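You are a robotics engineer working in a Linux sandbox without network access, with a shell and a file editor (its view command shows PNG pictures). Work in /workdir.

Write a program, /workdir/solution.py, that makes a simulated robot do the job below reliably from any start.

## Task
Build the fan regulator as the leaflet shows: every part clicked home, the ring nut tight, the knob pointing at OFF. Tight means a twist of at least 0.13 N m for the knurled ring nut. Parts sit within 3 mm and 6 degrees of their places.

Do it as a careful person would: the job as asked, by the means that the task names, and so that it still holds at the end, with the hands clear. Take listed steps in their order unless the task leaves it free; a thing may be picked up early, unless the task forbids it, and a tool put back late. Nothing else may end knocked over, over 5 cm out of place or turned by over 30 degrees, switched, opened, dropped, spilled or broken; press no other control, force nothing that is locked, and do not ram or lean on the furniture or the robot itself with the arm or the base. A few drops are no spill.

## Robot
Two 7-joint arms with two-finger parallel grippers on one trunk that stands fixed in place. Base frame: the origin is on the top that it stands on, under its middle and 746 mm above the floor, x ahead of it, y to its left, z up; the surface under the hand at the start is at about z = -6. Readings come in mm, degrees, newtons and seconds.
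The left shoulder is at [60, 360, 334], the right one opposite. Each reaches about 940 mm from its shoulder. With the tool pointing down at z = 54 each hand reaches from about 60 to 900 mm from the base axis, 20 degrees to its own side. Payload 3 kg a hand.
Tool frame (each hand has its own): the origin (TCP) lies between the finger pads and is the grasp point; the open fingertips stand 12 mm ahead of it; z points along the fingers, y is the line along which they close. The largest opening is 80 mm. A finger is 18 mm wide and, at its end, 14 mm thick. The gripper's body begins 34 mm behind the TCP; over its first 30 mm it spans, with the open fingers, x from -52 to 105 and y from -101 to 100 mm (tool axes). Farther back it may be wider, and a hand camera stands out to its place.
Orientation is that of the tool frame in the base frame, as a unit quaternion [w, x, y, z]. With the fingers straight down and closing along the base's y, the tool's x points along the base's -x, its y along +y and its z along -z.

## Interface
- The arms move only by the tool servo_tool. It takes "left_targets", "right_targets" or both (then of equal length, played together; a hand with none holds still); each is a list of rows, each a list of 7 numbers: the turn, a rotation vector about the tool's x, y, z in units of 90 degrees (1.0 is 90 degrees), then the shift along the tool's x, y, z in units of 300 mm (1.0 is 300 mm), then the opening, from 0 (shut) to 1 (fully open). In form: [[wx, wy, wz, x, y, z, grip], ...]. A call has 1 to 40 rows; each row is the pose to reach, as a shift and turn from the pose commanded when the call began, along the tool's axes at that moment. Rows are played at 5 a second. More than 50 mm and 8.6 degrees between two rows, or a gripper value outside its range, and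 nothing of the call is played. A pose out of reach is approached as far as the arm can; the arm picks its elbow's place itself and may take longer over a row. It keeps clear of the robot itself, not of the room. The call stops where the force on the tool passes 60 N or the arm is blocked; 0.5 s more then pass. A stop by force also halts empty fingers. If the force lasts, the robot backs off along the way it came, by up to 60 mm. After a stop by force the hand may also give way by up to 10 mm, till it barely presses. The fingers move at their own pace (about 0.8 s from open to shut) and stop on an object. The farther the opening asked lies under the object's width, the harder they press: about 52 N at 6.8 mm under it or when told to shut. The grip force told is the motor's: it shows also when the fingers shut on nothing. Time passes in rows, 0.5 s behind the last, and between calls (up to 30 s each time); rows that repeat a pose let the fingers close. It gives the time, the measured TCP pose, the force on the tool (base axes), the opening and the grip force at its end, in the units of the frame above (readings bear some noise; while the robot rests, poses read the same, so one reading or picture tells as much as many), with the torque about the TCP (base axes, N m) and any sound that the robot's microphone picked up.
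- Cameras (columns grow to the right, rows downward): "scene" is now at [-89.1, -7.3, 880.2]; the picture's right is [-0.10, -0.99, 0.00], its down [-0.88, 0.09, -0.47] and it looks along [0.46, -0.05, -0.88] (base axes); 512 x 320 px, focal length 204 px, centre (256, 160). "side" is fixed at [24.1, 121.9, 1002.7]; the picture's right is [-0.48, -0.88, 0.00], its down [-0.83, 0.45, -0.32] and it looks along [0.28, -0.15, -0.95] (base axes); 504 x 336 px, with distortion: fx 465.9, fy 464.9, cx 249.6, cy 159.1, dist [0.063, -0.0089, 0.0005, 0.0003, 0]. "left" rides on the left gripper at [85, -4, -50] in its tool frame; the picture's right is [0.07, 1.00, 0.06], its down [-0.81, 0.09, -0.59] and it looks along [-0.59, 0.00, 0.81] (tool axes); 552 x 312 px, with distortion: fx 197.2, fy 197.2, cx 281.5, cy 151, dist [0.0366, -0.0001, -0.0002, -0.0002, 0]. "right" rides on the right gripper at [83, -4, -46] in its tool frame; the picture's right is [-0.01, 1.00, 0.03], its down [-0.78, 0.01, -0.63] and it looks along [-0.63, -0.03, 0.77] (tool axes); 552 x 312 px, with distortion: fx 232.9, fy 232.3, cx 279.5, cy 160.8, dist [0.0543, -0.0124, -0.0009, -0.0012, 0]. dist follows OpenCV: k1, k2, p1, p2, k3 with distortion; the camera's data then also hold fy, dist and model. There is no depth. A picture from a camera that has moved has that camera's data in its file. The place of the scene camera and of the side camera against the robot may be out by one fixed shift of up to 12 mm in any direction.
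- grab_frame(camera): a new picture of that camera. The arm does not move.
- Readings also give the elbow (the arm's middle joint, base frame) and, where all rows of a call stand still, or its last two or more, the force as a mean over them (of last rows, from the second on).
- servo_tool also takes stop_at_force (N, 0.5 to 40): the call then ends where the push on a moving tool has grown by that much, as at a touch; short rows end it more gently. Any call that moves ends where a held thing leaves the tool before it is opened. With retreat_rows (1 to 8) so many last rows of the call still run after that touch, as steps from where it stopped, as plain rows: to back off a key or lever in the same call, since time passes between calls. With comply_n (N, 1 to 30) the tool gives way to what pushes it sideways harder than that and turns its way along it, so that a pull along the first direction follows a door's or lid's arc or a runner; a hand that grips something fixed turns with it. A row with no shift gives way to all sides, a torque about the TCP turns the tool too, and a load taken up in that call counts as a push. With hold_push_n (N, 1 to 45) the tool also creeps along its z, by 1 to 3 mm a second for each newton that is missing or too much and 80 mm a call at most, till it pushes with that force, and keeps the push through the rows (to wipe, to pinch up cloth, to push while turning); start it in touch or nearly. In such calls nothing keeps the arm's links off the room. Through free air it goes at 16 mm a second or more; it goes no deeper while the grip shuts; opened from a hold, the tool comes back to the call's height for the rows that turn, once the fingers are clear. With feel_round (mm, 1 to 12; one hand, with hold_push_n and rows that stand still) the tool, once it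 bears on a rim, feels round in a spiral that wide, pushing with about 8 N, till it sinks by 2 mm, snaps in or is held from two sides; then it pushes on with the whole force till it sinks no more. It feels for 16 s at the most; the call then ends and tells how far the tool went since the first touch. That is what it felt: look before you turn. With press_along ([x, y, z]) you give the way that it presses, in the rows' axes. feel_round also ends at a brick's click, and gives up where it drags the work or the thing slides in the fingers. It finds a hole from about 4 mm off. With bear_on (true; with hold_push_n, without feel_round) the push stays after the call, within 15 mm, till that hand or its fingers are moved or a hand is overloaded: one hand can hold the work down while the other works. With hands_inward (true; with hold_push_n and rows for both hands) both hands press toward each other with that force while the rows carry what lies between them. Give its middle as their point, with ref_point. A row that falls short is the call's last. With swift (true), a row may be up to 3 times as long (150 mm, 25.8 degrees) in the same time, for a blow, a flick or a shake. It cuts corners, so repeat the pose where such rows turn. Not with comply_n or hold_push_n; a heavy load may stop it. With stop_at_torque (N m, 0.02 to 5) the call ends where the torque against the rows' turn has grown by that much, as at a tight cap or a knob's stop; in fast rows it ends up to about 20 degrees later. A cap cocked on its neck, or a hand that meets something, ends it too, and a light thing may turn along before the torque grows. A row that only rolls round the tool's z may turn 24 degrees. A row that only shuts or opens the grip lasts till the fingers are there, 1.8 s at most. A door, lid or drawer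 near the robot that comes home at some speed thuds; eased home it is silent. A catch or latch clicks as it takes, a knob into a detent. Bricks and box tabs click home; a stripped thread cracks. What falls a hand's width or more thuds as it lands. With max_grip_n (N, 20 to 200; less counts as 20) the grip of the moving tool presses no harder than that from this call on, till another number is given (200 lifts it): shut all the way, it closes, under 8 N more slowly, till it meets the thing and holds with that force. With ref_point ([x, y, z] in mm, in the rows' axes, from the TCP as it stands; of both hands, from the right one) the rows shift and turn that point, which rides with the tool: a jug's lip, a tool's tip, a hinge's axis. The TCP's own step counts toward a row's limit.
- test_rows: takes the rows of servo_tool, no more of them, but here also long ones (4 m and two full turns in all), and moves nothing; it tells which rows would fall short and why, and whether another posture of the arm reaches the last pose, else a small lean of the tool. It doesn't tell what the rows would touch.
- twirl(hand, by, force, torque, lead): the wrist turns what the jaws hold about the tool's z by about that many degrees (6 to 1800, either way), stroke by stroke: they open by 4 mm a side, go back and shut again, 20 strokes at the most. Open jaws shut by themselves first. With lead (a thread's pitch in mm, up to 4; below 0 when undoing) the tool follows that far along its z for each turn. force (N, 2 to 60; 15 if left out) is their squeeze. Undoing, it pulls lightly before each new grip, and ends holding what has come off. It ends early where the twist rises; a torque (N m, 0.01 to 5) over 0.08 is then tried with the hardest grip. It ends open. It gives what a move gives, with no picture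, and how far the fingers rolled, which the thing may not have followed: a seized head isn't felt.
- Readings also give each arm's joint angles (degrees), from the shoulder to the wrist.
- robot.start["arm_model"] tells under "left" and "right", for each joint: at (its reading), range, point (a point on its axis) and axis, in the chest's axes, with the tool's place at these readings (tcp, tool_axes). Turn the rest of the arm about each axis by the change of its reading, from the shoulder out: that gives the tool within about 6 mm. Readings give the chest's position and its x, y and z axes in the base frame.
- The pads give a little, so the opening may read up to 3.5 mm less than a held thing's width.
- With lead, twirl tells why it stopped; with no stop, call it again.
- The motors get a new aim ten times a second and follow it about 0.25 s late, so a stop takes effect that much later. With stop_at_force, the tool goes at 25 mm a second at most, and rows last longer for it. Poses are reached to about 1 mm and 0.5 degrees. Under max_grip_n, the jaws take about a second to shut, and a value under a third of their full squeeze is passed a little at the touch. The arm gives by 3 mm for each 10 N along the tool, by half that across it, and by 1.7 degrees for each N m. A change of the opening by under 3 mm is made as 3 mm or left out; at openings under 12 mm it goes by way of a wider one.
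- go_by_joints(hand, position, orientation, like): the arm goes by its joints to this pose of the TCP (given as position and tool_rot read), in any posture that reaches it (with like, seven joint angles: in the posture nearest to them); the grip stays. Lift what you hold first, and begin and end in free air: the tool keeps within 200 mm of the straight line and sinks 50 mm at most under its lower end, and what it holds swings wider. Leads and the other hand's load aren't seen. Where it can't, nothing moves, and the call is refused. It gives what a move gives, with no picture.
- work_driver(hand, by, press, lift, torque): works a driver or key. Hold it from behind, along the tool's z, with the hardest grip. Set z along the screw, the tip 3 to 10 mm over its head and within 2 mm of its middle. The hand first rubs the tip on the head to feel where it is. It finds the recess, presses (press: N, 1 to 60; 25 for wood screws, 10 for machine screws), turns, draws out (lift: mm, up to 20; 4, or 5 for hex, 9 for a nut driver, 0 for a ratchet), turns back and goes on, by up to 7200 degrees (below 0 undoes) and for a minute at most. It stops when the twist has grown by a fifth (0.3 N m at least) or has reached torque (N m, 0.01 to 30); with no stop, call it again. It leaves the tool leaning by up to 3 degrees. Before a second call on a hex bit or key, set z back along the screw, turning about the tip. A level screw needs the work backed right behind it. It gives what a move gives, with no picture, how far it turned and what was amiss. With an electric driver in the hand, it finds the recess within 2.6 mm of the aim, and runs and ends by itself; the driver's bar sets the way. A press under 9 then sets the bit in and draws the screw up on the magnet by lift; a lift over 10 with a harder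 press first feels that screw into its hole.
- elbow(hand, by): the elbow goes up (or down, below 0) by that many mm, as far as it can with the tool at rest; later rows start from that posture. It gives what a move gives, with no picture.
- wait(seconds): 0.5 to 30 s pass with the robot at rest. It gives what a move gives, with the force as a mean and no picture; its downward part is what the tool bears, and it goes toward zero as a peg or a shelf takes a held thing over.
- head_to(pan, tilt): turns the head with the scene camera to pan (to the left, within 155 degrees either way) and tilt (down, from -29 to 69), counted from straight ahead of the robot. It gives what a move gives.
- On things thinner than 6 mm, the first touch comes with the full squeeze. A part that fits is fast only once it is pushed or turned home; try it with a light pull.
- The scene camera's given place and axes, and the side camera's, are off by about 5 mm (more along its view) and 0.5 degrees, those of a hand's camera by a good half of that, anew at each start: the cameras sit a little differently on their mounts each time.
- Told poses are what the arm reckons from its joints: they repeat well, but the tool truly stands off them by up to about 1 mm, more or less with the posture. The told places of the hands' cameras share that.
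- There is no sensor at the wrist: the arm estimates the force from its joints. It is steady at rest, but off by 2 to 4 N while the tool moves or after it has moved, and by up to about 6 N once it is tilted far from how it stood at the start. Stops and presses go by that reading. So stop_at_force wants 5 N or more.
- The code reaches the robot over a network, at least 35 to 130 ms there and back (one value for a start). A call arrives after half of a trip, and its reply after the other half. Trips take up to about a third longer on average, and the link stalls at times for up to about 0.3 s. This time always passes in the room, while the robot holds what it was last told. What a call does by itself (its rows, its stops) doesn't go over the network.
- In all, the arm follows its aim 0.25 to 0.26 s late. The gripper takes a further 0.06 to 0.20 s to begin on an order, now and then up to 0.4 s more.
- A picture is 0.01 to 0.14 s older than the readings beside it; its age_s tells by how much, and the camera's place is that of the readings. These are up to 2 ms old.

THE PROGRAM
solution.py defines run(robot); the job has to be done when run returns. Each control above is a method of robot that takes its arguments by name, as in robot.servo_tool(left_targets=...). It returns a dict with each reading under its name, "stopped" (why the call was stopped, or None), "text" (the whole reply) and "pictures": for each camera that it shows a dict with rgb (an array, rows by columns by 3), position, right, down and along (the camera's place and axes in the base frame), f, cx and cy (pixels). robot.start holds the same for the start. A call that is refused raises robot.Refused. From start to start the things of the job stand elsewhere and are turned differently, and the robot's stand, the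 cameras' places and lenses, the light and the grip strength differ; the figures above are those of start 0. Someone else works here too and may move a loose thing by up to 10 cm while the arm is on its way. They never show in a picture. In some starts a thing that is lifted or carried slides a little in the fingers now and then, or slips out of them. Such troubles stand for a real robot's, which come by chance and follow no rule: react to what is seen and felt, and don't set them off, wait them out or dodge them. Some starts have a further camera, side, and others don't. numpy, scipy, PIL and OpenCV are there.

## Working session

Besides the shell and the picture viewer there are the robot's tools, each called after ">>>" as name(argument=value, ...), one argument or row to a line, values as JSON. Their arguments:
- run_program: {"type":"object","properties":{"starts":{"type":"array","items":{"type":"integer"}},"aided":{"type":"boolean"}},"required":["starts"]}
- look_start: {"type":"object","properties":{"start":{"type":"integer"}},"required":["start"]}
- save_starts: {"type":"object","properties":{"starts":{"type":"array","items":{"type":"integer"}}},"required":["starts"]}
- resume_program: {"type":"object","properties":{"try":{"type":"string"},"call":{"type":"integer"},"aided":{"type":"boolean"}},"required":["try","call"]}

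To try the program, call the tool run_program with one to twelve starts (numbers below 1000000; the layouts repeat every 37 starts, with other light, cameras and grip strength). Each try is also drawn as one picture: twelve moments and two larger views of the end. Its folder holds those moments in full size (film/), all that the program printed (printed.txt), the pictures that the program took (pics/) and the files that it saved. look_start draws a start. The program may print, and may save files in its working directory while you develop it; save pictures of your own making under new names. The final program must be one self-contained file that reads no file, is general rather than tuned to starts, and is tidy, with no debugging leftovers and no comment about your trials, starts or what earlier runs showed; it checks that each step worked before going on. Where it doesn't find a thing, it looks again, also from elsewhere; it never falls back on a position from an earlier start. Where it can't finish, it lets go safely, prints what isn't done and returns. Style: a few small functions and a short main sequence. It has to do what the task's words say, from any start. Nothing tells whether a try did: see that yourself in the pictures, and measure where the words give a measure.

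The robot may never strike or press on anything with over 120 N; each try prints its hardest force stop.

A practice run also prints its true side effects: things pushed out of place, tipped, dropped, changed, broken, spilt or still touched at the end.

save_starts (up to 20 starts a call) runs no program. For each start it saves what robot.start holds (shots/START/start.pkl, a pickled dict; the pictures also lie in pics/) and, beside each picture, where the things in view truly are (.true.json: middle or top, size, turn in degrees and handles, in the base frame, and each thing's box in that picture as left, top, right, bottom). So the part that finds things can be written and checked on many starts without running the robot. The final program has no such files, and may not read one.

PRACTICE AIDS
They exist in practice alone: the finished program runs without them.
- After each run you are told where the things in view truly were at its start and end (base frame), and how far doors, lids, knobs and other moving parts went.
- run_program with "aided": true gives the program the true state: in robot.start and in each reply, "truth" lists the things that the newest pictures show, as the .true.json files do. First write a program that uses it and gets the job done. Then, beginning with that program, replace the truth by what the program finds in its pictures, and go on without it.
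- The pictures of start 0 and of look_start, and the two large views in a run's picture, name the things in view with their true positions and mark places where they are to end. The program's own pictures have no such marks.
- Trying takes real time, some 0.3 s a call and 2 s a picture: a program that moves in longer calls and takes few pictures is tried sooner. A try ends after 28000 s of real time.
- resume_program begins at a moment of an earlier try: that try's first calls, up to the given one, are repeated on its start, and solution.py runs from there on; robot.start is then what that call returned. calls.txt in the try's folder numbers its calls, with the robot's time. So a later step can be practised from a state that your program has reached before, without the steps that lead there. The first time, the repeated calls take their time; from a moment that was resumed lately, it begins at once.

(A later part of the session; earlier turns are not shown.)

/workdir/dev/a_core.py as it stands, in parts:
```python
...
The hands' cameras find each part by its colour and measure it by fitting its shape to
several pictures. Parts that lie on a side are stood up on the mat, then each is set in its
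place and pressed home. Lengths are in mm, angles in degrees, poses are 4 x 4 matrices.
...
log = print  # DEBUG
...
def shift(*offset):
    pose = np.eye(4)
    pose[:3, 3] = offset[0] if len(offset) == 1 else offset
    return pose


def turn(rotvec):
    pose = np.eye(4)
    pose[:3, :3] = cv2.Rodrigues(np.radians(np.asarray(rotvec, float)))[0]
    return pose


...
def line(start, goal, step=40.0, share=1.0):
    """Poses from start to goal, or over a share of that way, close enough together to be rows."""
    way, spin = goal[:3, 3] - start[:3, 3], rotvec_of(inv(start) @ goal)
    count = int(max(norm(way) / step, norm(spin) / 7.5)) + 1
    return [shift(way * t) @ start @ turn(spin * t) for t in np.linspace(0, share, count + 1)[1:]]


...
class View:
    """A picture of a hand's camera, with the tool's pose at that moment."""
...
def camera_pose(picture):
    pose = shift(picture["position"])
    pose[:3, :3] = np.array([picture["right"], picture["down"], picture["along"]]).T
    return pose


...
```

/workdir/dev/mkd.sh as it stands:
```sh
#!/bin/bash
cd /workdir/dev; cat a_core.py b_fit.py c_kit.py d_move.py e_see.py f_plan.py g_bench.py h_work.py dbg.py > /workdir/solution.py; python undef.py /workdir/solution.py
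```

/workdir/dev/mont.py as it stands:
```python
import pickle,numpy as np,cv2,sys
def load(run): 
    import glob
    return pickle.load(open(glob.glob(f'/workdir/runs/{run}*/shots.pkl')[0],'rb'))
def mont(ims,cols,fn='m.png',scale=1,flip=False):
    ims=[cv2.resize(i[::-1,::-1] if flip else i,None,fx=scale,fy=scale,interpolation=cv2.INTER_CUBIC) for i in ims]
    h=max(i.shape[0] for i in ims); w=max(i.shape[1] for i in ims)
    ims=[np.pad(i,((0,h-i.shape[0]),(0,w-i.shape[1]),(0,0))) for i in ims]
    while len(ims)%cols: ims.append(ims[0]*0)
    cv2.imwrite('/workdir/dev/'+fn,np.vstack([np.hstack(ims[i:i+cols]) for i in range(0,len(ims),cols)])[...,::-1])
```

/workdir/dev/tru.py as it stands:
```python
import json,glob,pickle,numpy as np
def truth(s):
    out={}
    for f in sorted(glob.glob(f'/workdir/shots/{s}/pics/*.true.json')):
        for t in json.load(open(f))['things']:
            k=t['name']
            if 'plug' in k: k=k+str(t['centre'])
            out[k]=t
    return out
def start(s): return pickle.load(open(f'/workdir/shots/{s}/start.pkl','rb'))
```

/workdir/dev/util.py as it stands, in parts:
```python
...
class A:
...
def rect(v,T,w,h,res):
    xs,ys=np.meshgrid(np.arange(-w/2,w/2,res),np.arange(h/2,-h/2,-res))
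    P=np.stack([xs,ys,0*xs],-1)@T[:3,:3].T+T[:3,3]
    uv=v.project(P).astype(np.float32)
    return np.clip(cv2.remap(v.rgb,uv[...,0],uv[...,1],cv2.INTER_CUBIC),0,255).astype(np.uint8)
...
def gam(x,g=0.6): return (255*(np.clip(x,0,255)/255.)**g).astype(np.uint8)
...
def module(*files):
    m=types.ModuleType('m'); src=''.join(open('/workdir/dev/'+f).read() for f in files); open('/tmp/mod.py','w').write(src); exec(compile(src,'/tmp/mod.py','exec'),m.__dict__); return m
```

>>> run_program(
  starts=[2,3,4,5,6,7,9,10,11,12,13,14],
  aided=true,
)

```text
start 2: the program ran to its end; ended at 1240 s after 785 calls; force stops 0; side effects: none; picture: runs/023_start2/film.png
truly, at the start (base frame, mm): dial plate middle [401.0, -207.0, 21.0], turned -174.0 degrees; circuit board middle [368.0, 279.0, 22.0], turned -85.0 degrees; rotary switch middle [303.0, 334.0, 20.0], turned 99.0 degrees; large capacitor middle [265.0, 148.0, 13.0], turned 51.0 degrees; medium capacitor middle [234.0, -181.0, 12.0], turned -172.0 degrees; small capacitor middle [462.0, 282.0, 0.0], turned -47.0 degrees; ceramic resistor middle [474.0, -160.0, 0.0], turned 179.0 degrees; terminal block middle [358.0, 182.0, 12.0], turned 67.0 degrees; regulator cover middle [349.0, -91.0, 24.0], turned -75.0 degrees; knurled ring nut middle [250.0, -262.0, 11.0], turned -122.0 degrees; regulator knob middle [254.0, 43.0, 16.0], turned 130.0 degrees; fan regulator leaflet middle [600.0, 127.0, 128.0], turned -90.0 degrees; regulator base middle [341.0, 69.0, 17.0], turned -88.0 degrees; regulator kit board middle [331.0, 69.0, 7.0], turned -88.0 degrees
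truly, at the end (base frame, mm): dial plate middle [342.0, 69.0, 47.0], turned -88.0 degrees; circuit board middle [342.0, 69.0, 22.0], turned -88.0 degrees; rotary switch middle [342.0, 69.0, 46.0], turned -88.0 degrees; large capacitor middle [341.0, 95.0, 30.0], turned 92.0 degrees; medium capacitor middle [340.0, 112.0, 29.0], turned -88.0 degrees; small capacitor middle [342.0, 46.0, 29.0], turned -88.0 degrees; ceramic resistor middle [343.0, 33.0, 29.0], turned -88.0 degrees; terminal block middle [343.0, 20.0, 29.0], turned -87.0 degrees; regulator cover middle [342.0, 69.0, 32.0], turned -88.0 degrees; knurled ring nut middle [250.0, -262.0, 11.0], turned -122.0 degrees; regulator knob middle [254.0, 43.0, 16.0], turned 130.0 degrees; yellow link plug middle [248.0, 574.0, 1.0], turned 54.0 degrees; yellow link plug middle [224.0, 564.0, 1.0], turned 31.0 degrees; yellow link lead middle [287.0, 512.0, -2.0]
Looking again: the ring nut is not where it seemed to be.
EXC

start 3: the program ran to its end; ended at 1763 s after 1064 calls; force stops 0; side effects: none; picture: runs/023_start3/film.png
truly, at the start (base frame, mm): dial plate middle [369.0, -245.0, 20.0], turned 9.0 degrees; circuit board middle [407.0, 241.0, 21.0], turned -96.0 degrees; rotary switch middle [268.0, 202.0, 19.0], turned -10.0 degrees; large capacitor middle [239.0, 364.0, 6.0], turned 174.0 degrees; medium capacitor middle [505.0, 211.0, 0.0], turned 151.0 degrees; small capacitor middle [350.0, 276.0, 10.0], turned 64.0 degrees; ceramic resistor middle [413.0, -288.0, 11.0], turned 89.0 degrees; terminal block middle [196.0, 24.0, 0.0], turned 25.0 degrees; regulator cover middle [446.0, -89.0, 23.0], turned -77.0 degrees; knurled ring nut middle [221.0, -271.0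, 10.0], turned -21.0 degrees; regulator knob middle [192.0, -123.0, 10.0], turned 117.0 degrees; fan regulator leaflet middle [615.0, 12.0, 127.0], turned -97.0 degrees; regulator base middle [352.0, 38.0, 16.0], turned -96.0 degrees; regulator kit board middle [342.0, 39.0, 7.0], turned -96.0 degrees
truly, at the end (base frame, mm): dial plate middle [352.0, 38.0, 46.0], turned -96.0 degrees; circuit board middle [352.0, 38.0, 21.0], turned -96.0 degrees; rotary switch middle [352.0, 38.0, 45.0], turned 84.0 degrees; large capacitor middle [355.0, 64.0, 30.0], turned 84.0 degrees; medium capacitor middle [356.0, 81.0, 29.0], turned 84.0 degrees; small capacitor middle [350.0, 14.0, 28.0], turned 84.0 degrees; ceramic resistor middle [348.0, 2.0, 28.0], turned 84.0 degrees; terminal block middle [347.0, -11.0, 28.0], turned 84.0 degrees; regulator cover middle [352.0, 38.0, 31.0], turned -96.0 degrees; knurled ring nut middle [352.0, 38.0, 52.0], turned 122.0 degrees; regulator knob middle [352.0, 38.0, 67.0], turned -95.0 degrees
Looking again: the hand holds 0 mm instead of 17 mm.
Looking again: the part can't be carried there.

start 4: the program ran to its end; ended at 1447 s after 1019 calls; force stops 0; side effects: none; picture: runs/023_start4/film.png
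truly, at the start (base frame, mm): dial plate middle [330.0, -228.0, 18.0], turned 159.0 degrees; circuit board middle [411.0, 231.0, 19.0], turned 98.0 degrees; rotary switch middle [272.0, 229.0, 17.0], turned 121.0 degrees; large capacitor middle [379.0, 344.0, 11.0], turned -56.0 degrees; medium capacitor middle [325.0, 236.0, 10.0], turned -47.0 degrees; small capacitor middle [275.0, 63.0, 9.0], turned -19.0 degrees; ceramic resistor middle [164.0, -118.0, -2.0], turned -11.0 degrees; terminal block middle [187.0, 114.0, -2.0], turned 141.0 degrees; regulator cover middle [355.0, -124.0, 21.0], turned 66.0 degrees; knurled ring nut middle [177.0, -321.0, -3.0], turned 21.0 degrees; regulator knob middle [182.0, 3.0, 2.0], turned -88.0 degrees; fan regulator leaflet middle [567.0, -41.0, 126.0], turned -98.0 degrees; regulator base middle [333.0, 40.0, 14.0], turned -101.0 degrees; regulator kit board middle [324.0, 42.0, 5.0], turned -101.0 degrees
truly, at the end (base frame, mm): dial plate middle [334.0, 40.0, 43.0], turned -102.0 degrees; circuit board middle [334.0, 40.0, 19.0], turned -101.0 degrees; rotary switch middle [334.0, 40.0, 42.0], turned -101.0 degrees; large capacitor middle [339.0, 65.0, 27.0], turned -101.0 degrees; medium capacitor middle [342.0, 81.0, 26.0], turned 78.0 degrees; small capacitor middle [330.0, 18.0, 25.0], turned 78.0 degrees; ceramic resistor middle [327.0, 6.0, 26.0], turned 79.0 degrees; terminal block middle [325.0, -6.0, 26.0], turned -102.0 degrees; regulator cover middle [334.0, 40.0, 29.0], turned -101.0 degrees; knurled ring nut middle [177.0, -321.0, -3.0], turned 21.0 degrees; regulator knob middle [182.0, 3.0, 2.0], turned -88.0 degrees
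Looking again: the rotary switch does not go into its seat.
Looking again: no way to take the ring nut was found.
EXC

start 5: the program ran to its end; ended at 1114 s after 714 calls; force stops 0; side effects: none; picture: runs/023_start5/film.png
truly, at the start (base frame, mm): dial plate middle [361.0, -286.0, 20.0], turned 155.0 degrees; circuit board middle [424.0, 197.0, 20.0], turned 53.0 degrees; rotary switch middle [390.0, 297.0, 19.0], turned -36.0 degrees; large capacitor middle [457.0, 287.0, 12.0], turned 128.0 degrees; medium capacitor middle [286.0, 34.0, 11.0], turned 106.0 degrees; small capacitor middle [473.0, 74.0, 10.0], turned 63.0 degrees; ceramic resistor middle [338.0, -334.0, 10.0], turned -121.0 degrees; terminal block middle [435.0, -10.0, 11.0], turned -134.0 degrees; regulator cover middle [369.0, -146.0, 23.0], turned 4.0 degrees; knurled ring nut middle [243.0, -227.0, 9.0], turned -22.0 degrees; regulator knob middle [184.0, -81.0, 3.0], turned -75.0 degrees; fan regulator leaflet middle [594.0, -31.0, 126.0], turned -95.0 degrees; regulator base middle [358.0, -4.0, 16.0], turned -98.0 degrees; regulator kit board middle [348.0, -3.0, 6.0], turned -98.0 degrees
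truly, at the end (base frame, mm): dial plate middle [358.0, -6.0, 46.0], turned -99.0 degrees; circuit board middle [358.0, -5.0, 21.0], turned -99.0 degrees; rotary switch middle [358.0, -5.0, 45.0], turned 81.0 degrees; large capacitor middle [362.0, 21.0, 29.0], turned -99.0 degrees; medium capacitor middle [365.0, 39.0, 28.0], turned 82.0 degrees; small capacitor middle [355.0, -29.0, 27.0], turned -98.0 degrees; ceramic resistor middle [353.0, -41.0, 28.0], turned -99.0 degrees; terminal block middle [351.0, -54.0, 28.0], turned 82.0 degrees; regulator cover middle [358.0, -5.0, 31.0], turned -99.0 degrees; knurled ring nut middle [243.0, -227.0, 9.0], turned -22.0 degrees; regulator knob middle [184.0, -81.0, 3.0], turned -75.0 degrees; yellow link lead middle [208.0, -526.0, -4.0]; yellow link plug middle [146.0, -450.0, -1.0], turned 47.0 degrees; yellow link plug middle [133.0, -572.0, -1.0], turned 88.0 degrees
Looking again: the ring nut is not where it seemed to be.
EXC

start 6: the program ran to its end; ended at 1197 s after 768 calls; force stops 0; side effects: pressed on wallx- with the arm or base; picture: runs/023_start6/film.png
truly, at the start (base frame, mm): dial plate middle [362.0, -90.0, 19.0], turned -165.0 degrees; circuit board middle [347.0, 386.0, 20.0], turned -72.0 degrees; rotary switch middle [238.0, 340.0, 18.0], turned 46.0 degrees; large capacitor middle [351.0, 501.0, 11.0], turned 39.0 degrees; medium capacitor middle [373.0, 270.0, 10.0], turned 173.0 degrees; small capacitor middle [378.0, 303.0, 9.0], turned -112.0 degrees; ceramic resistor middle [192.0, 11.0, 10.0], turned 173.0 degrees; regulator cover middle [361.0, 60.0, 22.0], turned 4.0 degrees; knurled ring nut middle [177.0, -98.0, -2.0], turned -88.0 degrees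; regulator knob middle [149.0, 36.0, 3.0], turned 165.0 degrees; fan regulator leaflet middle [557.0, 176.0, 127.0], turned -91.0 degrees; regulator base middle [309.0, 181.0, 15.0], turned -89.0 degrees
truly, at the end (base frame, mm): dial plate middle [310.0, 183.0, 44.0], turned -88.0 degrees; circuit board middle [310.0, 183.0, 20.0], turned -89.0 degrees; rotary switch middle [310.0, 183.0, 43.0], turned -89.0 degrees; large capacitor middle [310.0, 208.0, 28.0], turned -89.0 degrees; medium capacitor middle [309.0, 225.0, 27.0], turned 92.0 degrees; small capacitor middle [311.0, 160.0, 26.0], turned 92.0 degrees; ceramic resistor middle [311.0, 148.0, 26.0], turned -89.0 degrees; terminal block middle [311.0, 136.0, 26.0], turned 91.0 degrees; regulator cover middle [310.0, 183.0, 29.0], turned -89.0 degrees; knurled ring nut middle [177.0, -98.0, -2.0], turned -88.0 degrees; regulator knob middle [149.0, 36.0, 3.0], turned 165.0 degrees
Looking again: the arm was stopped on its way.
Looking again: the arm was stopped on its way.
Looking again: the arm was stopped on its way.
EXC

start 7: the program ran to its end; ended at 1708 s after 998 calls; force stops 0; side effects: none; picture: runs/023_start7/film.png
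truly, at the start (base frame, mm): dial plate middle [400.0, -202.0, 20.0], turned 156.0 degrees; circuit board middle [426.0, 257.0, 21.0], turned -88.0 degrees; rotary switch middle [298.0, 304.0, 19.0], turned -173.0 degrees; large capacitor middle [295.0, 362.0, 12.0], turned -15.0 degrees; medium capacitor middle [350.0, 202.0, 11.0], turned -107.0 degrees; small capacitor middle [253.0, 89.0, 10.0], turned 178.0 degrees; ceramic resistor middle [272.0, 27.0, 11.0], turned 8.0 degrees; terminal block middle [335.0, 156.0, 11.0], turned -174.0 degrees; regulator cover middle [455.0, -52.0, 23.0], turned -56.0 degrees; knurled ring nut middle [227.0, -261.0, 6.0], turned -18.0 degrees; regulator knob middle [238.0, -152.0, 15.0], turned -1.0 degrees; fan regulator leaflet middle [610.0, 2.0, 128.0], turned -92.0 degrees; regulator base middle [371.0, 60.0, 16.0], turned -94.0 degrees; regulator kit board middle [362.0, 61.0, 7.0], turned -94.0 degrees
truly, at the end (base frame, mm): dial plate middle [372.0, 59.0, 45.0], turned -94.0 degrees; circuit board middle [372.0, 60.0, 21.0], turned -94.0 degrees; rotary switch middle [372.0, 60.0, 44.0], turned -94.0 degrees; large capacitor middle [374.0, 85.0, 29.0], turned 87.0 degrees; medium capacitor middle [375.0, 101.0, 28.0], turned 87.0 degrees; small capacitor middle [371.0, 37.0, 27.0], turned 86.0 degrees; ceramic resistor middle [370.0, 26.0, 27.0], turned 86.0 degrees; terminal block middle [369.0, 13.0, 27.0], turned 87.0 degrees; regulator cover middle [372.0, 60.0, 30.0], turned -94.0 degrees; knurled ring nut middle [372.0, 60.0, 51.0], turned -10.0 degrees; regulator knob middle [372.0, 60.0, 64.0], turned -94.0 degrees
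Looking again: the hand holds 0 mm instead of 28 mm.

start 9: the program ran to its end; ended at 1553 s after 886 calls; force stops 0; side effects: none; picture: runs/023_start9/film.png
truly, at the start (base frame, mm): dial plate middle [388.0, -193.0, 20.0], turned -148.0 degrees; circuit board middle [413.0, 289.0, 21.0], turned 93.0 degrees; rotary switch middle [280.0, 339.0, 19.0], turned -106.0 degrees; large capacitor middle [436.0, 375.0, 12.0], turned -75.0 degrees; medium capacitor middle [291.0, -230.0, 11.0], turned -105.0 degrees; small capacitor middle [371.0, 206.0, 10.0], turned 142.0 degrees; ceramic resistor middle [359.0, -273.0, -1.0], turned 145.0 degrees; terminal block middle [304.0, 228.0, 11.0], turned 118.0 degrees; regulator cover middle [434.0, -42.0, 23.0], turned -92.0 degrees; knurled ring nut middle [252.0, -175.0, 10.0], turned 173.0 degrees; regulator knob middle [255.0, 36.0, 15.0], turned 41.0 degrees; fan regulator leaflet middle [582.0, 28.0, 127.0], turned -94.0 degrees; regulator base middle [361.0, 89.0, 16.0], turned -94.0 degrees; regulator kit board middle [351.0, 90.0, 6.0], turned -94.0 degrees
truly, at the end (base frame, mm): dial plate middle [362.0, 88.0, 46.0], turned -94.0 degrees; circuit board middle [362.0, 89.0, 21.0], turned -94.0 degrees; rotary switch middle [362.0, 89.0, 44.0], turned 86.0 degrees; large capacitor middle [363.0, 115.0, 29.0], turned -94.0 degrees; medium capacitor middle [365.0, 132.0, 28.0], turned 86.0 degrees; small capacitor middle [360.0, 66.0, 27.0], turned 86.0 degrees; ceramic resistor middle [359.0, 53.0, 27.0], turned -94.0 degrees; terminal block middle [358.0, 41.0, 27.0], turned 86.0 degrees; regulator cover middle [362.0, 89.0, 31.0], turned -94.0 degrees; knurled ring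 nut middle [362.0, 89.0, 52.0], turned 58.0 degrees; regulator knob middle [362.0, 89.0, 66.0], turned -95.0 degrees
Looking again: the hand holds 0 mm instead of 14 mm.

start 10: the program ran to its end; ended at 1537 s after 896 calls; force stops 0; side effects: none; picture: runs/023_start10/film.png
truly, at the start (base frame, mm): dial plate middle [413.0, -269.0, 19.0], turned 18.0 degrees; circuit board middle [353.0, 221.0, 20.0], turned -96.0 degrees; rotary switch middle [269.0, 294.0, 18.0], turned -19.0 degrees; large capacitor middle [273.0, 255.0, 12.0], turned -153.0 degrees; medium capacitor middle [267.0, -2.0, 11.0], turned 116.0 degrees; small capacitor middle [217.0, -1.0, 10.0], turned -138.0 degrees; ceramic resistor middle [180.0, -91.0, -2.0], turned -38.0 degrees; terminal block middle [380.0, 119.0, 11.0], turned 173.0 degrees; regulator cover middle [345.0, -139.0, 23.0], turned 104.0 degrees; knurled ring nut middle [200.0, -295.0, -3.0], turned 130.0 degrees; regulator knob middle [199.0, -175.0, 3.0], turned -9.0 degrees; fan regulator leaflet middle [564.0, 84.0, 126.0], turned -83.0 degrees; regulator base middle [332.0, 5.0, 16.0], turned -84.0 degrees; yellow link lead middle [367.0, -548.0, -4.0]; yellow link plug middle [304.0, -470.0, -1.0], turned 59.0 degrees; regulator kit board middle [322.0, 5.0, 6.0], turned -84.0 degrees
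truly, at the end (base frame, mm): dial plate middle [331.0, 6.0, 46.0], turned -84.0 degrees; circuit board middle [332.0, 6.0, 21.0], turned -85.0 degrees; rotary switch middle [332.0, 6.0, 45.0], turned -85.0 degrees; large capacitor middle [329.0, 32.0, 29.0], turned 95.0 degrees; medium capacitor middle [327.0, 50.0, 28.0], turned 96.0 degrees; small capacitor middle [334.0, -18.0, 27.0], turned 96.0 degrees; ceramic resistor middle [335.0, -30.0, 28.0], turned -84.0 degrees; terminal block middle [336.0, -43.0, 28.0], turned -85.0 degrees; regulator cover middle [332.0, 6.0, 31.0], turned -84.0 degrees; knurled ring nut middle [332.0, 6.0, 52.0], turned 152.0 degrees; regulator knob middle [331.0, 6.0, 68.0], turned -85.0 degrees
Looking again: the part can't be carried there.

start 11: the program ran to its end; ended at 1506 s after 881 calls; force stops 0; side effects: none; picture: runs/023_start11/film.png
truly, at the start (base frame, mm): dial plate middle [363.0, -270.0, 23.0], turned 167.0 degrees; circuit board middle [414.0, 219.0, 24.0], turned 72.0 degrees; rotary switch middle [429.0, 316.0, 22.0], turned -64.0 degrees; large capacitor middle [267.0, -1.0, 15.0], turned -88.0 degrees; medium capacitor middle [318.0, 197.0, 14.0], turned -100.0 degrees; small capacitor middle [276.0, -290.0, 14.0], turned 31.0 degrees; ceramic resistor middle [436.0, -303.0, 2.0], turned -130.0 degrees; terminal block middle [441.0, 12.0, 14.0], turned -56.0 degrees; regulator cover middle [361.0, -135.0, 27.0], turned -86.0 degrees; knurled ring nut middle [190.0, -234.0, 13.0], turned -44.0 degrees; regulator knob middle [226.0, -115.0, 18.0], turned -152.0 degrees; fan regulator leaflet middle [590.0, -24.0, 130.0], turned -100.0 degrees; regulator base middle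 [347.0, 16.0, 19.0], turned -98.0 degrees; regulator kit board middle [338.0, 17.0, 10.0], turned -98.0 degrees
truly, at the end (base frame, mm): dial plate middle [347.0, 16.0, 50.0], turned -99.0 degrees; circuit board middle [348.0, 16.0, 24.0], turned -98.0 degrees; rotary switch middle [348.0, 16.0, 49.0], turned -98.0 degrees; large capacitor middle [352.0, 42.0, 33.0], turned 82.0 degrees; medium capacitor middle [354.0, 60.0, 32.0], turned -98.0 degrees; small capacitor middle [344.0, -8.0, 31.0], turned 82.0 degrees; ceramic resistor middle [342.0, -20.0, 31.0], turned 82.0 degrees; terminal block middle [340.0, -33.0, 31.0], turned 82.0 degrees; regulator cover middle [348.0, 16.0, 35.0], turned -98.0 degrees; knurled ring nut middle [348.0, 16.0, 56.0], turned -106.0 degrees; regulator knob middle [348.0, 16.0, 70.0], turned -96.0 degrees
Looking again: the hand holds 0 mm instead of 21 mm.

start 12: the program ran to its end; ended at 1513 s after 819 calls; force stops 0; side effects: none; picture: runs/023_start12/film.png
truly, at the start (base frame, mm): dial plate middle [327.0, -275.0, 17.0], turned -169.0 degrees; circuit board middle [430.0, 211.0, 18.0], turned -119.0 degrees; rotary switch middle [400.0, 339.0, 16.0], turned 123.0 degrees; large capacitor middle [348.0, 277.0, 9.0], turned 146.0 degrees; medium capacitor middle [352.0, 146.0, 8.0], turned -66.0 degrees; small capacitor middle [255.0, -108.0, 7.0], turned -79.0 degrees; ceramic resistor middle [251.0, -61.0, 8.0], turned 2.0 degrees; terminal block middle [249.0, -315.0, 8.0], turned -114.0 degrees; regulator cover middle [337.0, -144.0, 20.0], turned -131.0 degrees; knurled ring nut middle [206.0, -256.0, 7.0], turned 172.0 degrees; regulator knob middle [166.0, -126.0, 7.0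], turned -133.0 degrees; fan regulator leaflet middle [585.0, -100.0, 124.0], turned -103.0 degrees; regulator base middle [345.0, 9.0, 13.0], turned -103.0 degrees; regulator kit board middle [335.0, 11.0, 3.0], turned -103.0 degrees
truly, at the end (base frame, mm): dial plate middle [345.0, 8.0, 44.0], turned -104.0 degrees; circuit board middle [345.0, 8.0, 18.0], turned -103.0 degrees; rotary switch middle [345.0, 8.0, 42.0], turned -103.0 degrees; large capacitor middle [351.0, 34.0, 27.0], turned 77.0 degrees; medium capacitor middle [355.0, 51.0, 26.0], turned -103.0 degrees; small capacitor middle [340.0, -14.0, 25.0], turned -102.0 degrees; ceramic resistor middle [337.0, -26.0, 25.0], turned -103.0 degrees; terminal block middle [334.0, -39.0, 25.0], turned -103.0 degrees; regulator cover middle [345.0, 8.0, 28.0], turned -103.0 degrees; knurled ring nut middle [345.0, 8.0, 50.0], turned -101.0 degrees; regulator knob middle [345.0, 8.0, 64.0], turned -101.0 degrees

start 13: the program ran to its end; ended at 1465 s after 896 calls; force stops 0; side effects: none; picture: runs/023_start13/film.png
truly, at the start (base frame, mm): dial plate middle [405.0, -231.0, 22.0], turned -6.0 degrees; circuit board middle [342.0, 227.0, 23.0], turned 108.0 degrees; rotary switch middle [387.0, 260.0, 21.0], turned -174.0 degrees; large capacitor middle [192.0, 375.0, 4.0], turned 51.0 degrees; medium capacitor middle [430.0, 24.0, 14.0], turned 9.0 degrees; small capacitor middle [371.0, 150.0, 13.0], turned 50.0 degrees; ceramic resistor middle [173.0, -13.0, 2.0], turned 174.0 degrees; terminal block middle [349.0, -348.0, 3.0], turned 53.0 degrees; regulator cover middle [402.0, -112.0, 25.0], turned 103.0 degrees; knurled ring nut middle [299.0, -366.0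, 2.0], turned -80.0 degrees; regulator knob middle [231.0, -196.0, 18.0], turned -1.0 degrees; fan regulator leaflet middle [580.0, 7.0, 131.0], turned -79.0 degrees; yellow link lead middle [301.0, -456.0, 0.0]; regulator base middle [326.0, 23.0, 19.0], turned -83.0 degrees; regulator kit board middle [317.0, 22.0, 9.0], turned -83.0 degrees; yellow link plug middle [258.0, -509.0, 3.0], turned 114.0 degrees
truly, at the end (base frame, mm): dial plate middle [325.0, 23.0, 48.0], turned -83.0 degrees; circuit board middle [325.0, 23.0, 23.0], turned -83.0 degrees; rotary switch middle [325.0, 23.0, 46.0], turned 97.0 degrees; large capacitor middle [322.0, 48.0, 31.0], turned -83.0 degrees; medium capacitor middle [320.0, 64.0, 30.0], turned 96.0 degrees; small capacitor middle [328.0, 0.0, 29.0], turned -83.0 degrees; ceramic resistor middle [329.0, -11.0, 30.0], turned 97.0 degrees; terminal block middle [331.0, -24.0, 30.0], turned 97.0 degrees; regulator cover middle [325.0, 23.0, 33.0], turned -83.0 degrees; knurled ring nut middle [325.0, 23.0, 53.0], turned 110.0 degrees; regulator knob middle [325.0, 23.0, 67.0], turned -83.0 degrees

start 14: the program ran to its end; ended at 1251 s after 779 calls; force stops 0; side effects: none; picture: runs/023_start14/film.png
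truly, at the start (base frame, mm): dial plate middle [363.0, -208.0, 19.0], turned 167.0 degrees; circuit board middle [389.0, 277.0, 20.0], turned 95.0 degrees; rotary switch middle [261.0, 144.0, 18.0], turned 81.0 degrees; large capacitor middle [317.0, 368.0, 11.0], turned -27.0 degrees; medium capacitor middle [442.0, 100.0, 10.0], turned -28.0 degrees; small capacitor middle [255.0, -48.0, 9.0], turned -114.0 degrees; ceramic resistor middle [264.0, 72.0, 9.0], turned -18.0 degrees; terminal block middle [321.0, 165.0, 10.0], turned -8.0 degrees; regulator cover middle [375.0, -98.0, 22.0], turned 94.0 degrees; knurled ring nut middle [251.0, -243.0, 9.0], turned -54.0 degrees; regulator knob middle [220.0, 21.0, 14.0], turned 133.0 degrees; fan regulator leaflet middle [584.0, 93.0, 126.0], turned -90.0 degrees; regulator base middle [331.0, 73.0, 15.0], turned -94.0 degrees; regulator kit board middle [321.0, 74.0, 5.0], turned -94.0 degrees
truly, at the end (base frame, mm): dial plate middle [332.0, 74.0, 45.0], turned -94.0 degrees; circuit board middle [332.0, 74.0, 20.0], turned -94.0 degrees; rotary switch middle [332.0, 74.0, 44.0], turned -94.0 degrees; large capacitor middle [334.0, 100.0, 28.0], turned 87.0 degrees; medium capacitor middle [335.0, 118.0, 27.0], turned 86.0 degrees; small capacitor middle [330.0, 50.0, 26.0], turned -93.0 degrees; ceramic resistor middle [330.0, 38.0, 27.0], turned 86.0 degrees; terminal block middle [329.0, 25.0, 27.0], turned -94.0 degrees; regulator cover middle [332.0, 74.0, 30.0], turned -94.0 degrees; knurled ring nut middle [251.0, -243.0, 9.0], turned -54.0 degrees; regulator knob middle [220.0, 21.0, 14.0], turned 133.0 degrees; yellow link plug middle [213.0, -397.0, -2.0], turned 20.0 degrees; yellow link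 plug middle [149.0, -438.0, -2.0], turned 62.0 degrees; yellow link lead middle [232.0, -473.0, -5.0]
Looking again: the hand met something on its way down.
EXC
```

```bash
cd /workdir/dev; tail -n 14 ../runs/023_start2/log.txt | cut -c1-200; cat > bad.sh <<'E'
#!/bin/bash
for d in /workdir/runs/$1*; do echo "== $(basename $d)"; grep -E -B${2:-0} "FAILED|NOT FITTED|UNSEATED|lower stopped|missed|UNWIND|refused|Error|GAVE|pop|thud|crack|HEARD" $d/log.txt | grep -v -E "^--| short " | sed 's/\.0\([],]\)/\1/g; s/  */ /g; s/\[ /[/g' | cut -c1-170; done
E
chmod +x bad.sh; ./bad.sh 023 2
```

```text
    found, quality = refit(host, views, [3, 3, 1, 0, 0, 1], others + ([load.at(views[0].tool @ load.pose)] if load else []))
                     ~~~~~^^^^^^^^^^^^^^^^^^^^^^^^^^^^^^^^^^^^^^^^^^^^^^^^^^^^^^^^^^^^^^^^^^^^^^^^^^^^^^^^^^^^^^^^^^^^^^^^^^
  File "solution.py", line 1349, in refit
    near, far = (fit(thing, views, slack, (*first, 3, 2, 1.5, 1.5), others) for first in [(), (14, 7)])
    ^^^^^^^^^
  File "solution.py", line 1349, in <genexpr>
    near, far = (fit(thing, views, slack, (*first, 3, 2, 1.5, 1.5), others) for first in [(), (14, 7)])
                 ~~~^^^^^^^^^^^^^^^^^^^^^^^^^^^^^^^^^^^^^^^^^^^^^^^^^^^^^^^
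  File "solution.py", line 477, in fit
    arm, mount, state = views[0].arm, views[0].arm.mount, np.zeros(13)
                        ~~~~~^^^
IndexError: list index out of range

real 1228 cpu 86 pics 128
== 023_start10
 FAILED the part can't be carried there t612 call 388
 touch [0.1 0.5 10.1] [-0.5 1.1 3.4] 143 err [-0.6 0.3 -10.1] tilt 0/0 yaw -16
 twirl 900.0 69.5 [1. 1.2 -0.5] 45.7 144 [[331, 6, 58], 111, 0, [54, 62]]
 twirl 696.0 f its thread and is still held 68.5 [0.2 -0.5 3.6] 37.0 pop 145 [[330, 6, 56], 131, 1, [52, 60]]
 twirl 707.0 t rose to the torque asked for 66.7 [1.6 0.5 -0.2] 29.6 pop 146 [[332, 6, 54], 151, 0, [50, 57]]
 twirl 3.0 t rose to the torque asked for 66.7 [1. 1.4 -0.8] 30.5 pop 147 [[331, 6, 54], 152, 0, [50, 57]]
 host 3 q0.84/0.84 [-0.4 -0.4] [-0.4]
 inspect 148 q0.61/0.61 [-0.1 -0.3 1.9] [-0.8 -0. -2.2] pop err [0. -0.3 -0.1] tilt 1/0 yaw 121
== 023_start11
 locate ['r53', 'r55'] q0.81 a0.79 err [-0.2 -0.3 0.2] tilt 90/90
 picked right tilt 25->50 cost -3.4 w 0.0/21.2 t522 call 323
 FAILED the hand holds 0 mm instead of 21 mm t522 call 323
== 023_start12
== 023_start13
 host 3 q0.83/0.83 [0.1 -0.8] [0.1]
 inspect 140 q0.46/0.46 [-0.1 0.1 -0.5] [-0. 0. 3.5] snap err [-0.5 -0.5 -0.8] tilt 0/0 yaw -0
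 NOT FITTED UNSEATED
== 023_start14
ring nut t1195 call 746
 locate ['r128', 'r130'] q0.46 a0.63 err [-36.6 -154.7 -4.3] tilt 73/0
 lower stopped [-0.25 -0.92 5.92] [0.5 0.4 1.3] stopped in row 9 (left hand): the force on the tool changed by as much as was asked; the commanded pose now lies on the ro
 FAILED the hand met something on its way down t1249 call 778
 arm, mount, state = views[0].arm, views[0].arm.mount, np.zeros(13)
 ~~~~~^^^
IndexError: list index out of range
== 023_start2
 locate ['l39', 'l41'] q0.77 a1.00 err [-0.6 -0.3 -0.4] tilt 90/90
 picked left tilt 0->-0 cost 1.3 w 20.5/17.0 t382 call 236
 UNWIND left [375. 359.9 658.4] [-128.9 39.1 154.5 99.1 -17.5 116.1 23. ]
ring nut t1218 call 770
 locate ['l125', 'l127'] q0.34 a0.60 err [-26.2 824.1 -4.5] tilt 75/0
 FAILED the ring nut is not where it seemed to be t1238 call 784
 arm, mount, state = views[0].arm, views[0].arm.mount, np.zeros(13)
 ~~~~~^^^
IndexError: list index out of range
== 023_start3
 locate ['r42', 'r44'] q0.78 a0.94 err [-0.1 0.4 0.4] tilt 0/0 yaw 1
 picked right tilt 0->-0 cost -7.6 FINAL w 16.4/17.1 t389 call 244
 FAILED the hand holds 0 mm instead of 17 mm t393 call 247
 FAILED the part can't be carried there t725 call 482
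== 023_start4
 touch [0.6 -1.4 2.2] [-1.3 0.6 2.2] 56 err [2.2 0.6 -0.5] tilt 0/0 yaw 180
 touch [1.6 -0.6 2.3] [0.7 1.2 2.1] 57 err [1.2 1.6 -0.5] tilt 0/0 yaw 180
 FAILED the rotary switch does not go into its seat t410 call 307
 FAILED no way to take the ring nut was found t1405 call 1018
 arm, mount, state = views[0].arm, views[0].arm.mount, np.zeros(13)
 ~~~~~^^^
IndexError: list index out of range
== 023_start5
ring nut t1078 call 691
 locate ['r116', 'r118'] q0.00 a0.00 none
 FAILED the ring nut is not where it seemed to be t1113 call 713
 arm, mount, state = views[0].arm, views[0].arm.mount, np.zeros(13)
 ~~~~~^^^
IndexError: list index out of range
== 023_start6
 FITTED seated
rotary switch t185 call 117
 FAILED the arm was stopped on its way t192 call 119
 FITTED seated
large capacitor t631 call 394
 FAILED the arm was stopped on its way t640 call 398
ring nut t1170 call 752
 locate ['r140', 'r142'] q0.72 a0.91 err [-0.6 -0.3 -0.7] tilt 0/0 yaw -59
 FAILED the arm was stopped on its way t1196 call 767
 arm, mount, state = views[0].arm, views[0].arm.mount, np.zeros(13)
 ~~~~~^^^
IndexError: list index out of range
== 023_start7
 locate ['r31', 'r33'] q0.59 a0.63 err [-0.1 0.4 -0.5] tilt 0/0 yaw 1
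 picked right tilt 1->0 cost -7.9 FINAL w 27.1/27.8 t282 call 179
 FAILED the hand holds 0 mm instead of 28 mm t287 call 182
== 023_start9
 locate ['r73', 'r75'] q0.69 a1.00 err [-0.7 0.7 -0.6] tilt 90/90
 picked right tilt 0->0 cost 0.1 w 0.0/14.4 t739 call 450
 FAILED the hand holds 0 mm instead of 14 mm t739 call 450
```

```bash
cd /workdir/dev && cat > sp.sh <<'E'
#!/bin/bash
awk -v a=$2 -v b=$3 '$1>=a && $1<=b' /workdir/runs/$1/spy.txt | sed "s/  */ /g; s/\[ /[/g; s/servo_tool //; s/'[a-z]*_targets': //; s/, /,/g" | cut -c1-${4:-230}
E
chmod +x sp.sh; ./sp.sh 023_start6 1 14; ./sp.sh 023_start6 116 122;  ./sp.sh 023_start6 395 399; ./sp.sh 023_start6 763 768; echo; ./sp.sh 023_start2 236 260
```

```text
1 t1 r {3} [637.3,8.4,349.9] [-0.4,1.9,0.5] [-0.19,-0.01,-0.15] 80.0 0.0 [29,24,5,82,-2,73,34] 
3 t6 r {21} [376.1,-360.4,658.5] [0.1,2.8,1.8] [-0.35,0.13,-0.1] 80.0 0.1 [12,-32,-7,100,-4,112,5] 
4 t7 l {1} [448.3,432.1,351.7] [-0.4,0.2,-0.1] [-0.06,-0.08,0.0] 80.0 0.1 [-11,-28,0,144,0,64,-11] 
6 t10 l {13} [376.1,359.8,659.2] [0.3,0.2,0.5] [0.01,-0.02,-0.04] 80.0 0.1 [-8,-32,4,100,2,112,-3] 
8 t14 r {17} [270.7,-323.7,206.3] [-0.6,1.8,-0.4] [-0.16,0.04,0.14] 80.0 0.0 [14,-29,-8,165,0,74,8] 
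11 t16 r {8} [451.8,-324.2,215.7] [-1.1,2.2,-0.3] [-0.33,-0.03,0.0] 80.0 0.2 [14,-5,-9,141,1,65,4] 
14 t19 r {10} [452.0,-73.8,216.4] [-0.8,0.1,-0.5] [0.02,-0.12,0.09] 80.0 0.1 [27,7,5,125,11,65,27] 
116 t186 r {18} [317.3,187.0,81.5] [-1.1,0.7,-0.4] [-0.09,-0.21,-0.2] 80.0 0.2 [91,35,-26,114,25,37,49] 
119 t192 r {24} [502.7,-219.6,547.4] [-0.5,1.3,1.2] [-0.18,-0.08,-0.14] 80.0 0.0 [70,-22,-40,103,-16,94,30] stopped in row 22 (right hand): the arm was blocked (forearm on something outside); the commanded pose is now the measured
120 t193 r {1} [502.7,-219.5,547.6] [-0.5,1.3,1.2] [-0.19,-0.08,-0.15] 80.0 0.1 [70,-22,-40,103,-16,94,30] {'hardest press of base,trunk or arm so far': '283 N','stops so far': 1}
122 t194 elbow r {'by': 150} [502.8,-219.6,547.3] [-0.8,1.6,1.0] [-0.23,-0.08,-0.1] 80.0 0.1 [56,-18,-30,104,-11,93,26] {'hardest press of base,trunk or arm so far': '283 N','stops so far': 1}
396 t637 r {24} [538.6,-71.4,443.2] [0.2,1.3,-0.4] [-0.25,0.03,-0.23] 79.9 0.1 [69,-1,-38,103,0,78,32] {'hardest press of base,trunk or arm so far': '283 N','stops so far': 1}
397 t638 elbow r {'by': 150} [538.7,-71.0,442.8] [0.2,1.3,-0.2] [-0.27,0.04,-0.23] 79.9 0.1 [69,-1,-38,103,-1,78,32] {'hardest press of base,trunk or arm so far': '283 N','stops so far': 1}
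398 t641 r {13} [495.6,-239.0,570.2] [-1.3,0.8,0.1] [-0.13,-0.17,-0.17] 79.9 0.0 [64,-22,-37,101,-14,97,27] stopped in row 8 (right hand): the arm was blocked (forearm on something outside); the commanded pose is now the measured 
399 t642 r {1} [495.7,-238.9,570.1] [-1.3,0.8,0.2] [-0.13,-0.17,-0.17] 79.9 0.0 [64,-22,-37,101,-14,97,27] {'hardest press of base,trunk or arm so far': '283 N','stops so far': 2}
763 t1189 r {19} [190.6,-81.3,85.2] [-1.2,1.7,0.8] [-0.25,-0.27,0.2] 80.0 0.1 [63,2,2,159,0,39,-54] {'hardest press of base,trunk or arm so far': '283 N','stops so far': 2}
766 t1196 r {24} [402.1,-335.1,628.8] [-1.9,1.0,-0.7] [-0.02,-0.16,-0.2] 80.0 0.1 [32,-32,-16,103,-9,108,7] {'hardest press of base,trunk or arm so far': '283 N','stops so far': 2}
767 t1196 r {3} [390.8,-347.1,644.0] [-0.5,1.3,-0.8] [-0.22,-0.17,-0.16] 80.0 0.0 [32,-33,-17,101,-10,111,10] stopped in row 3 (right hand): the arm was blocked (forearm on something outside); the commanded pose is now the measure
768 t1197 r {1} [390.7,-347.1,644.1] [-0.5,1.4,-0.8] [-0.22,-0.17,-0.17] 80.0 0.0 [32,-33,-17,101,-10,111,10] {'the right forearm leant on something,up to 12 N': '','hardest press of base,trunk or arm so far': '283 N','stops so fa

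236 t382 l {1} [461.4,281.5,9.0] [1.2,-1.7,1.2] [-0.11,-0.08,0.21] 20.5 59.1 [-128,-30,150,145,61,16,-36] 
237 t384 l {5} [461.5,281.0,75.1] [0.4,0.9,-0.9] [-0.25,-0.01,-0.01] 20.5 59.2 [-108,-20,128,151,44,22,-23] 
239 t385 elbow l {'by': 150} [461.9,281.1,75.0] [-0.2,0.1,0.7] [-0.23,-0.08,0.03] 20.5 59.4 [-117,-16,136,152,36,20,-17] 
240 t391 l {25} [378.3,70.2,114.5] [0.4,0.0,1.5] [0.14,0.07,0.09] 20.5 59.3 [-96,-8,140,150,11,24,-102] 
241 t392 elbow l {'by': 150} [378.5,70.4,114.6] [0.4,0.1,1.5] [0.13,0.06,0.09] 20.5 59.3 [-96,-8,140,150,11,24,-102] 
242 t396 l {20} [241.7,-48.3,76.2] [0.1,-0.9,0.5] [0.1,-0.02,0.37] 20.5 58.7 [-82,-17,152,146,23,20,-190] 
243 t399 l {7,'stop_at_force': 8} [240.8,-48.7,20.6] [1.2,2.1,1.1] [-0.3,0.08,0.36] 20.5 58.8 [-90,-26,162,143,34,14,-199] 
244 t400 l {1} [240.8,-48.7,20.5] [1.1,1.3,-1.0] [-0.3,0.09,0.35] 29.6 0.0 [-90,-26,162,143,34,14,-199] 
245 t401 l {4} [240.9,-48.8,73.9] [0.1,0.1,-1.3] [0.12,-0.12,-0.01] 29.6 0.0 [-81,-17,152,146,24,20,-191] 
247 t403 elbow l {'by': 150} [240.9,-48.9,73.6] [0.3,0.0,-1.3] [0.14,-0.1,-0.01] 29.6 0.0 [-81,-17,152,146,24,20,-191] 
248 t408 l {24} [497.4,138.8,426.6] [1.9,2.0,-1.2] [-0.17,0.09,0.14] 29.6 0.1 [-95,22,130,118,-17,76,-57] 
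249 t409 elbow l {'by': 150} [497.4,138.7,426.9] [1.1,0.3,0.4] [-0.02,0.1,0.17] 29.6 0.1 [-106,18,138,119,-12,75,-60] 
250 t413 l {17} [377.2,360.0,659.7] [1.0,0.0,0.4] [0.08,0.0,0.14] 29.6 0.0 [-129,39,154,99,-18,116,22] 
251 t414 wait r {'seconds': 0.5} [375.9,-359.6,658.5] [-0.9,-0.7,-1.7] [-0.13,-0.13,-0.17] 80.2 0.0 [-4,-32,2,100,1,112,-1] 
252 t415 l {1} [376.3,360.0,659.4] [0.5,1.0,-0.3] [-0.11,-0.11,0.18] 29.6 0.0 [-129,39,154,99,-17,116,23] 
253 t416 l {1} [376.3,360.0,659.4] [0.5,0.7,-0.1] [-0.08,-0.11,0.18] 29.6 0.0 [-129,39,154,99,-18,116,23] 
254 t416 l {1} [376.3,360.0,659.4] [0.6,0.6,-0.1] [-0.06,-0.09,0.17] 29.6 0.1 [-129,39,154,99,-18,116,23] 
255 t417 l {1} [374.9,360.0,658.5] [0.8,0.9,0.7] [-0.11,0.01,0.26] 29.6 0.1 [-129,39,154,99,-18,116,23] 
256 t418 l {1} [375.0,359.9,658.4] [0.8,0.7,0.7] [-0.1,0.02,0.27] 29.6 0.0 [-129,39,154,99,-18,116,23] 
257 t423 go_by_joints l {'position': [375.72810602324,360.00135857747574,658.9765831179523],'orientation': [0,0,1,0],'like': [0,-32,0,100,0,112,0]} [375.4,359.6,659.2] [0.8,0.9,-0.6] [-0.04,-0.06,0.05] 29.6 0.1 [0,-32,0,100,0,112,
259 t430 r {24} [249.4,-35.4,74.3] [0.7,0.1,1.0] [-0.16,0.02,-0.02] 80.2 0.0 [27,8,29,159,-18,14,13] 
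260 t431 wait r {'seconds': 0.5} [249.8,-35.4,74.4] [0.7,0.2,1.0] [-0.16,0.01,-0.02] 80.2 0.1 [27,8,29,159,-18,14,13] 
```

View /workdir/runs/023_start6/film.png

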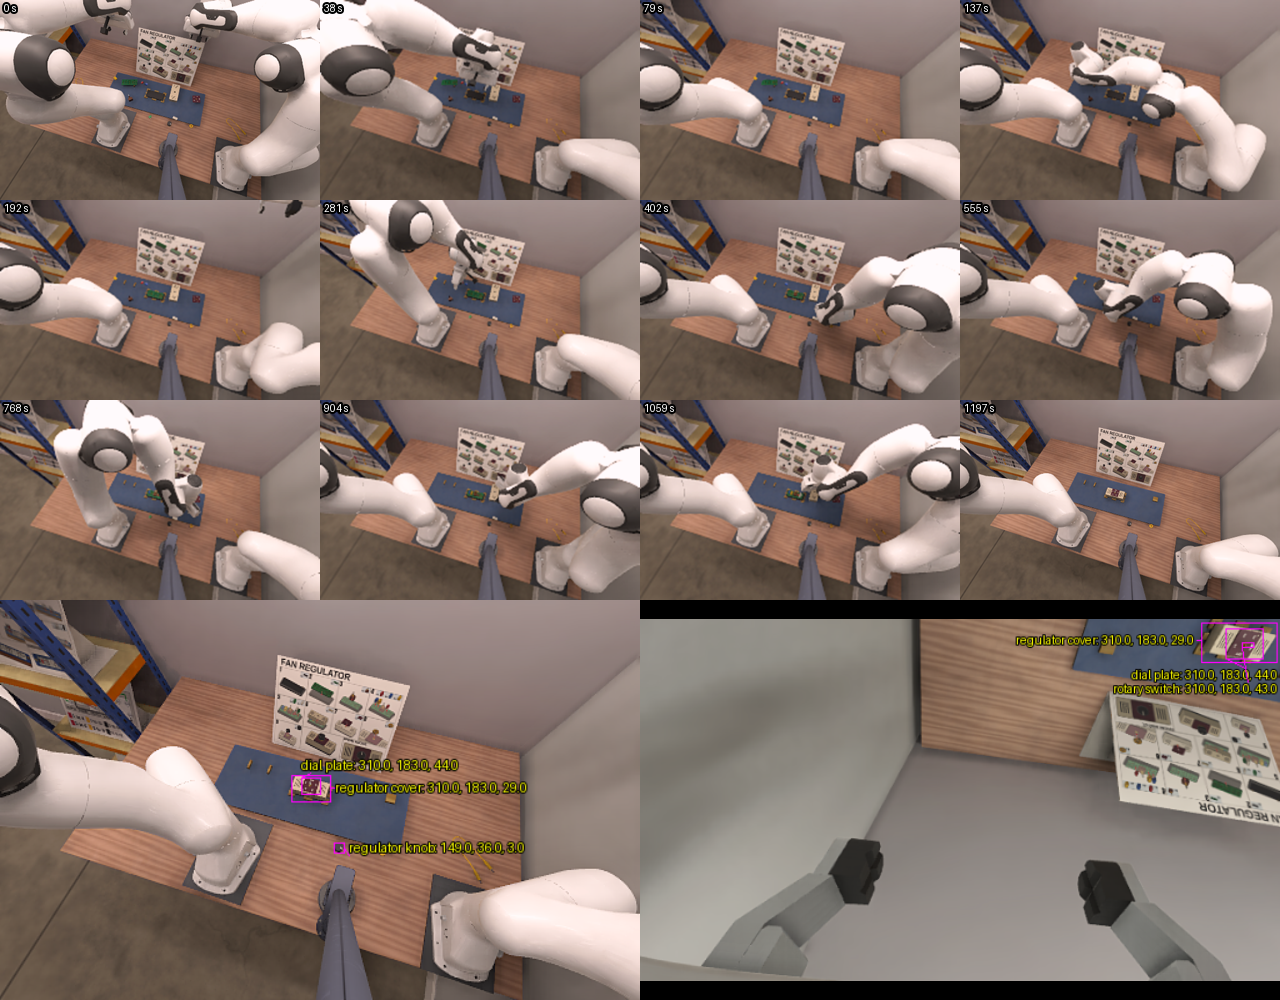

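```bash
cd /workdir/dev && cat > w1.py <<'E'
from util import *
import tru as TR
M=module('a_core.py')
rows=[]
for n in range(37):
    T=TR.truth(n); b=T['regulator base']; rows.append((b['centre'][1],n,b['centre'][0],b['yaw']))
rows.sort(); print([(n,int(y)) for y,n,x,a in rows])
ims=[]
for y,n,x,a in rows[:4]+rows[-8:]:
    p=TR.start(n)['pictures']['scene']; arm=A(mount=np.eye(4),width=0); v=M.View(p,M.camera_pose(p),arm)
    im=gam(rect(v,M.shift(350,0,-6)@M.turn(-90*M.Z),2200,1100,4),0.8).copy()
    for yy in (-800,-700,-600,-500,500,600,700,800): cv2.line(im,(int(275-yy/4),0),(int(275-yy/4),275),(255,0,255) if abs(yy)==600 else (0,255,255),1)
    cv2.putText(im,f'{n} y{y}',(230,14),0,0.5,(255,255,0)); ims.append(im)
mont(ims,3)
E
python w1.py
```

```text
[(1, -90), (32, -77), (26, -43), (22, -40), (31, -23), (15, -14), (35, -8), (0, -7), (5, -4), (10, 5), (33, 5), (12, 9), (24, 10), (25, 12), (11, 16), (8, 22), (19, 22), (13, 23), (36, 28), (23, 33), (30, 36), (3, 38), (4, 40), (7, 60), (16, 62), (29, 63), (2, 69), (14, 73), (9, 89), (21, 102), (34, 103), (18, 122), (20, 142), (27, 162), (28, 165), (17, 168), (6, 181)]
```

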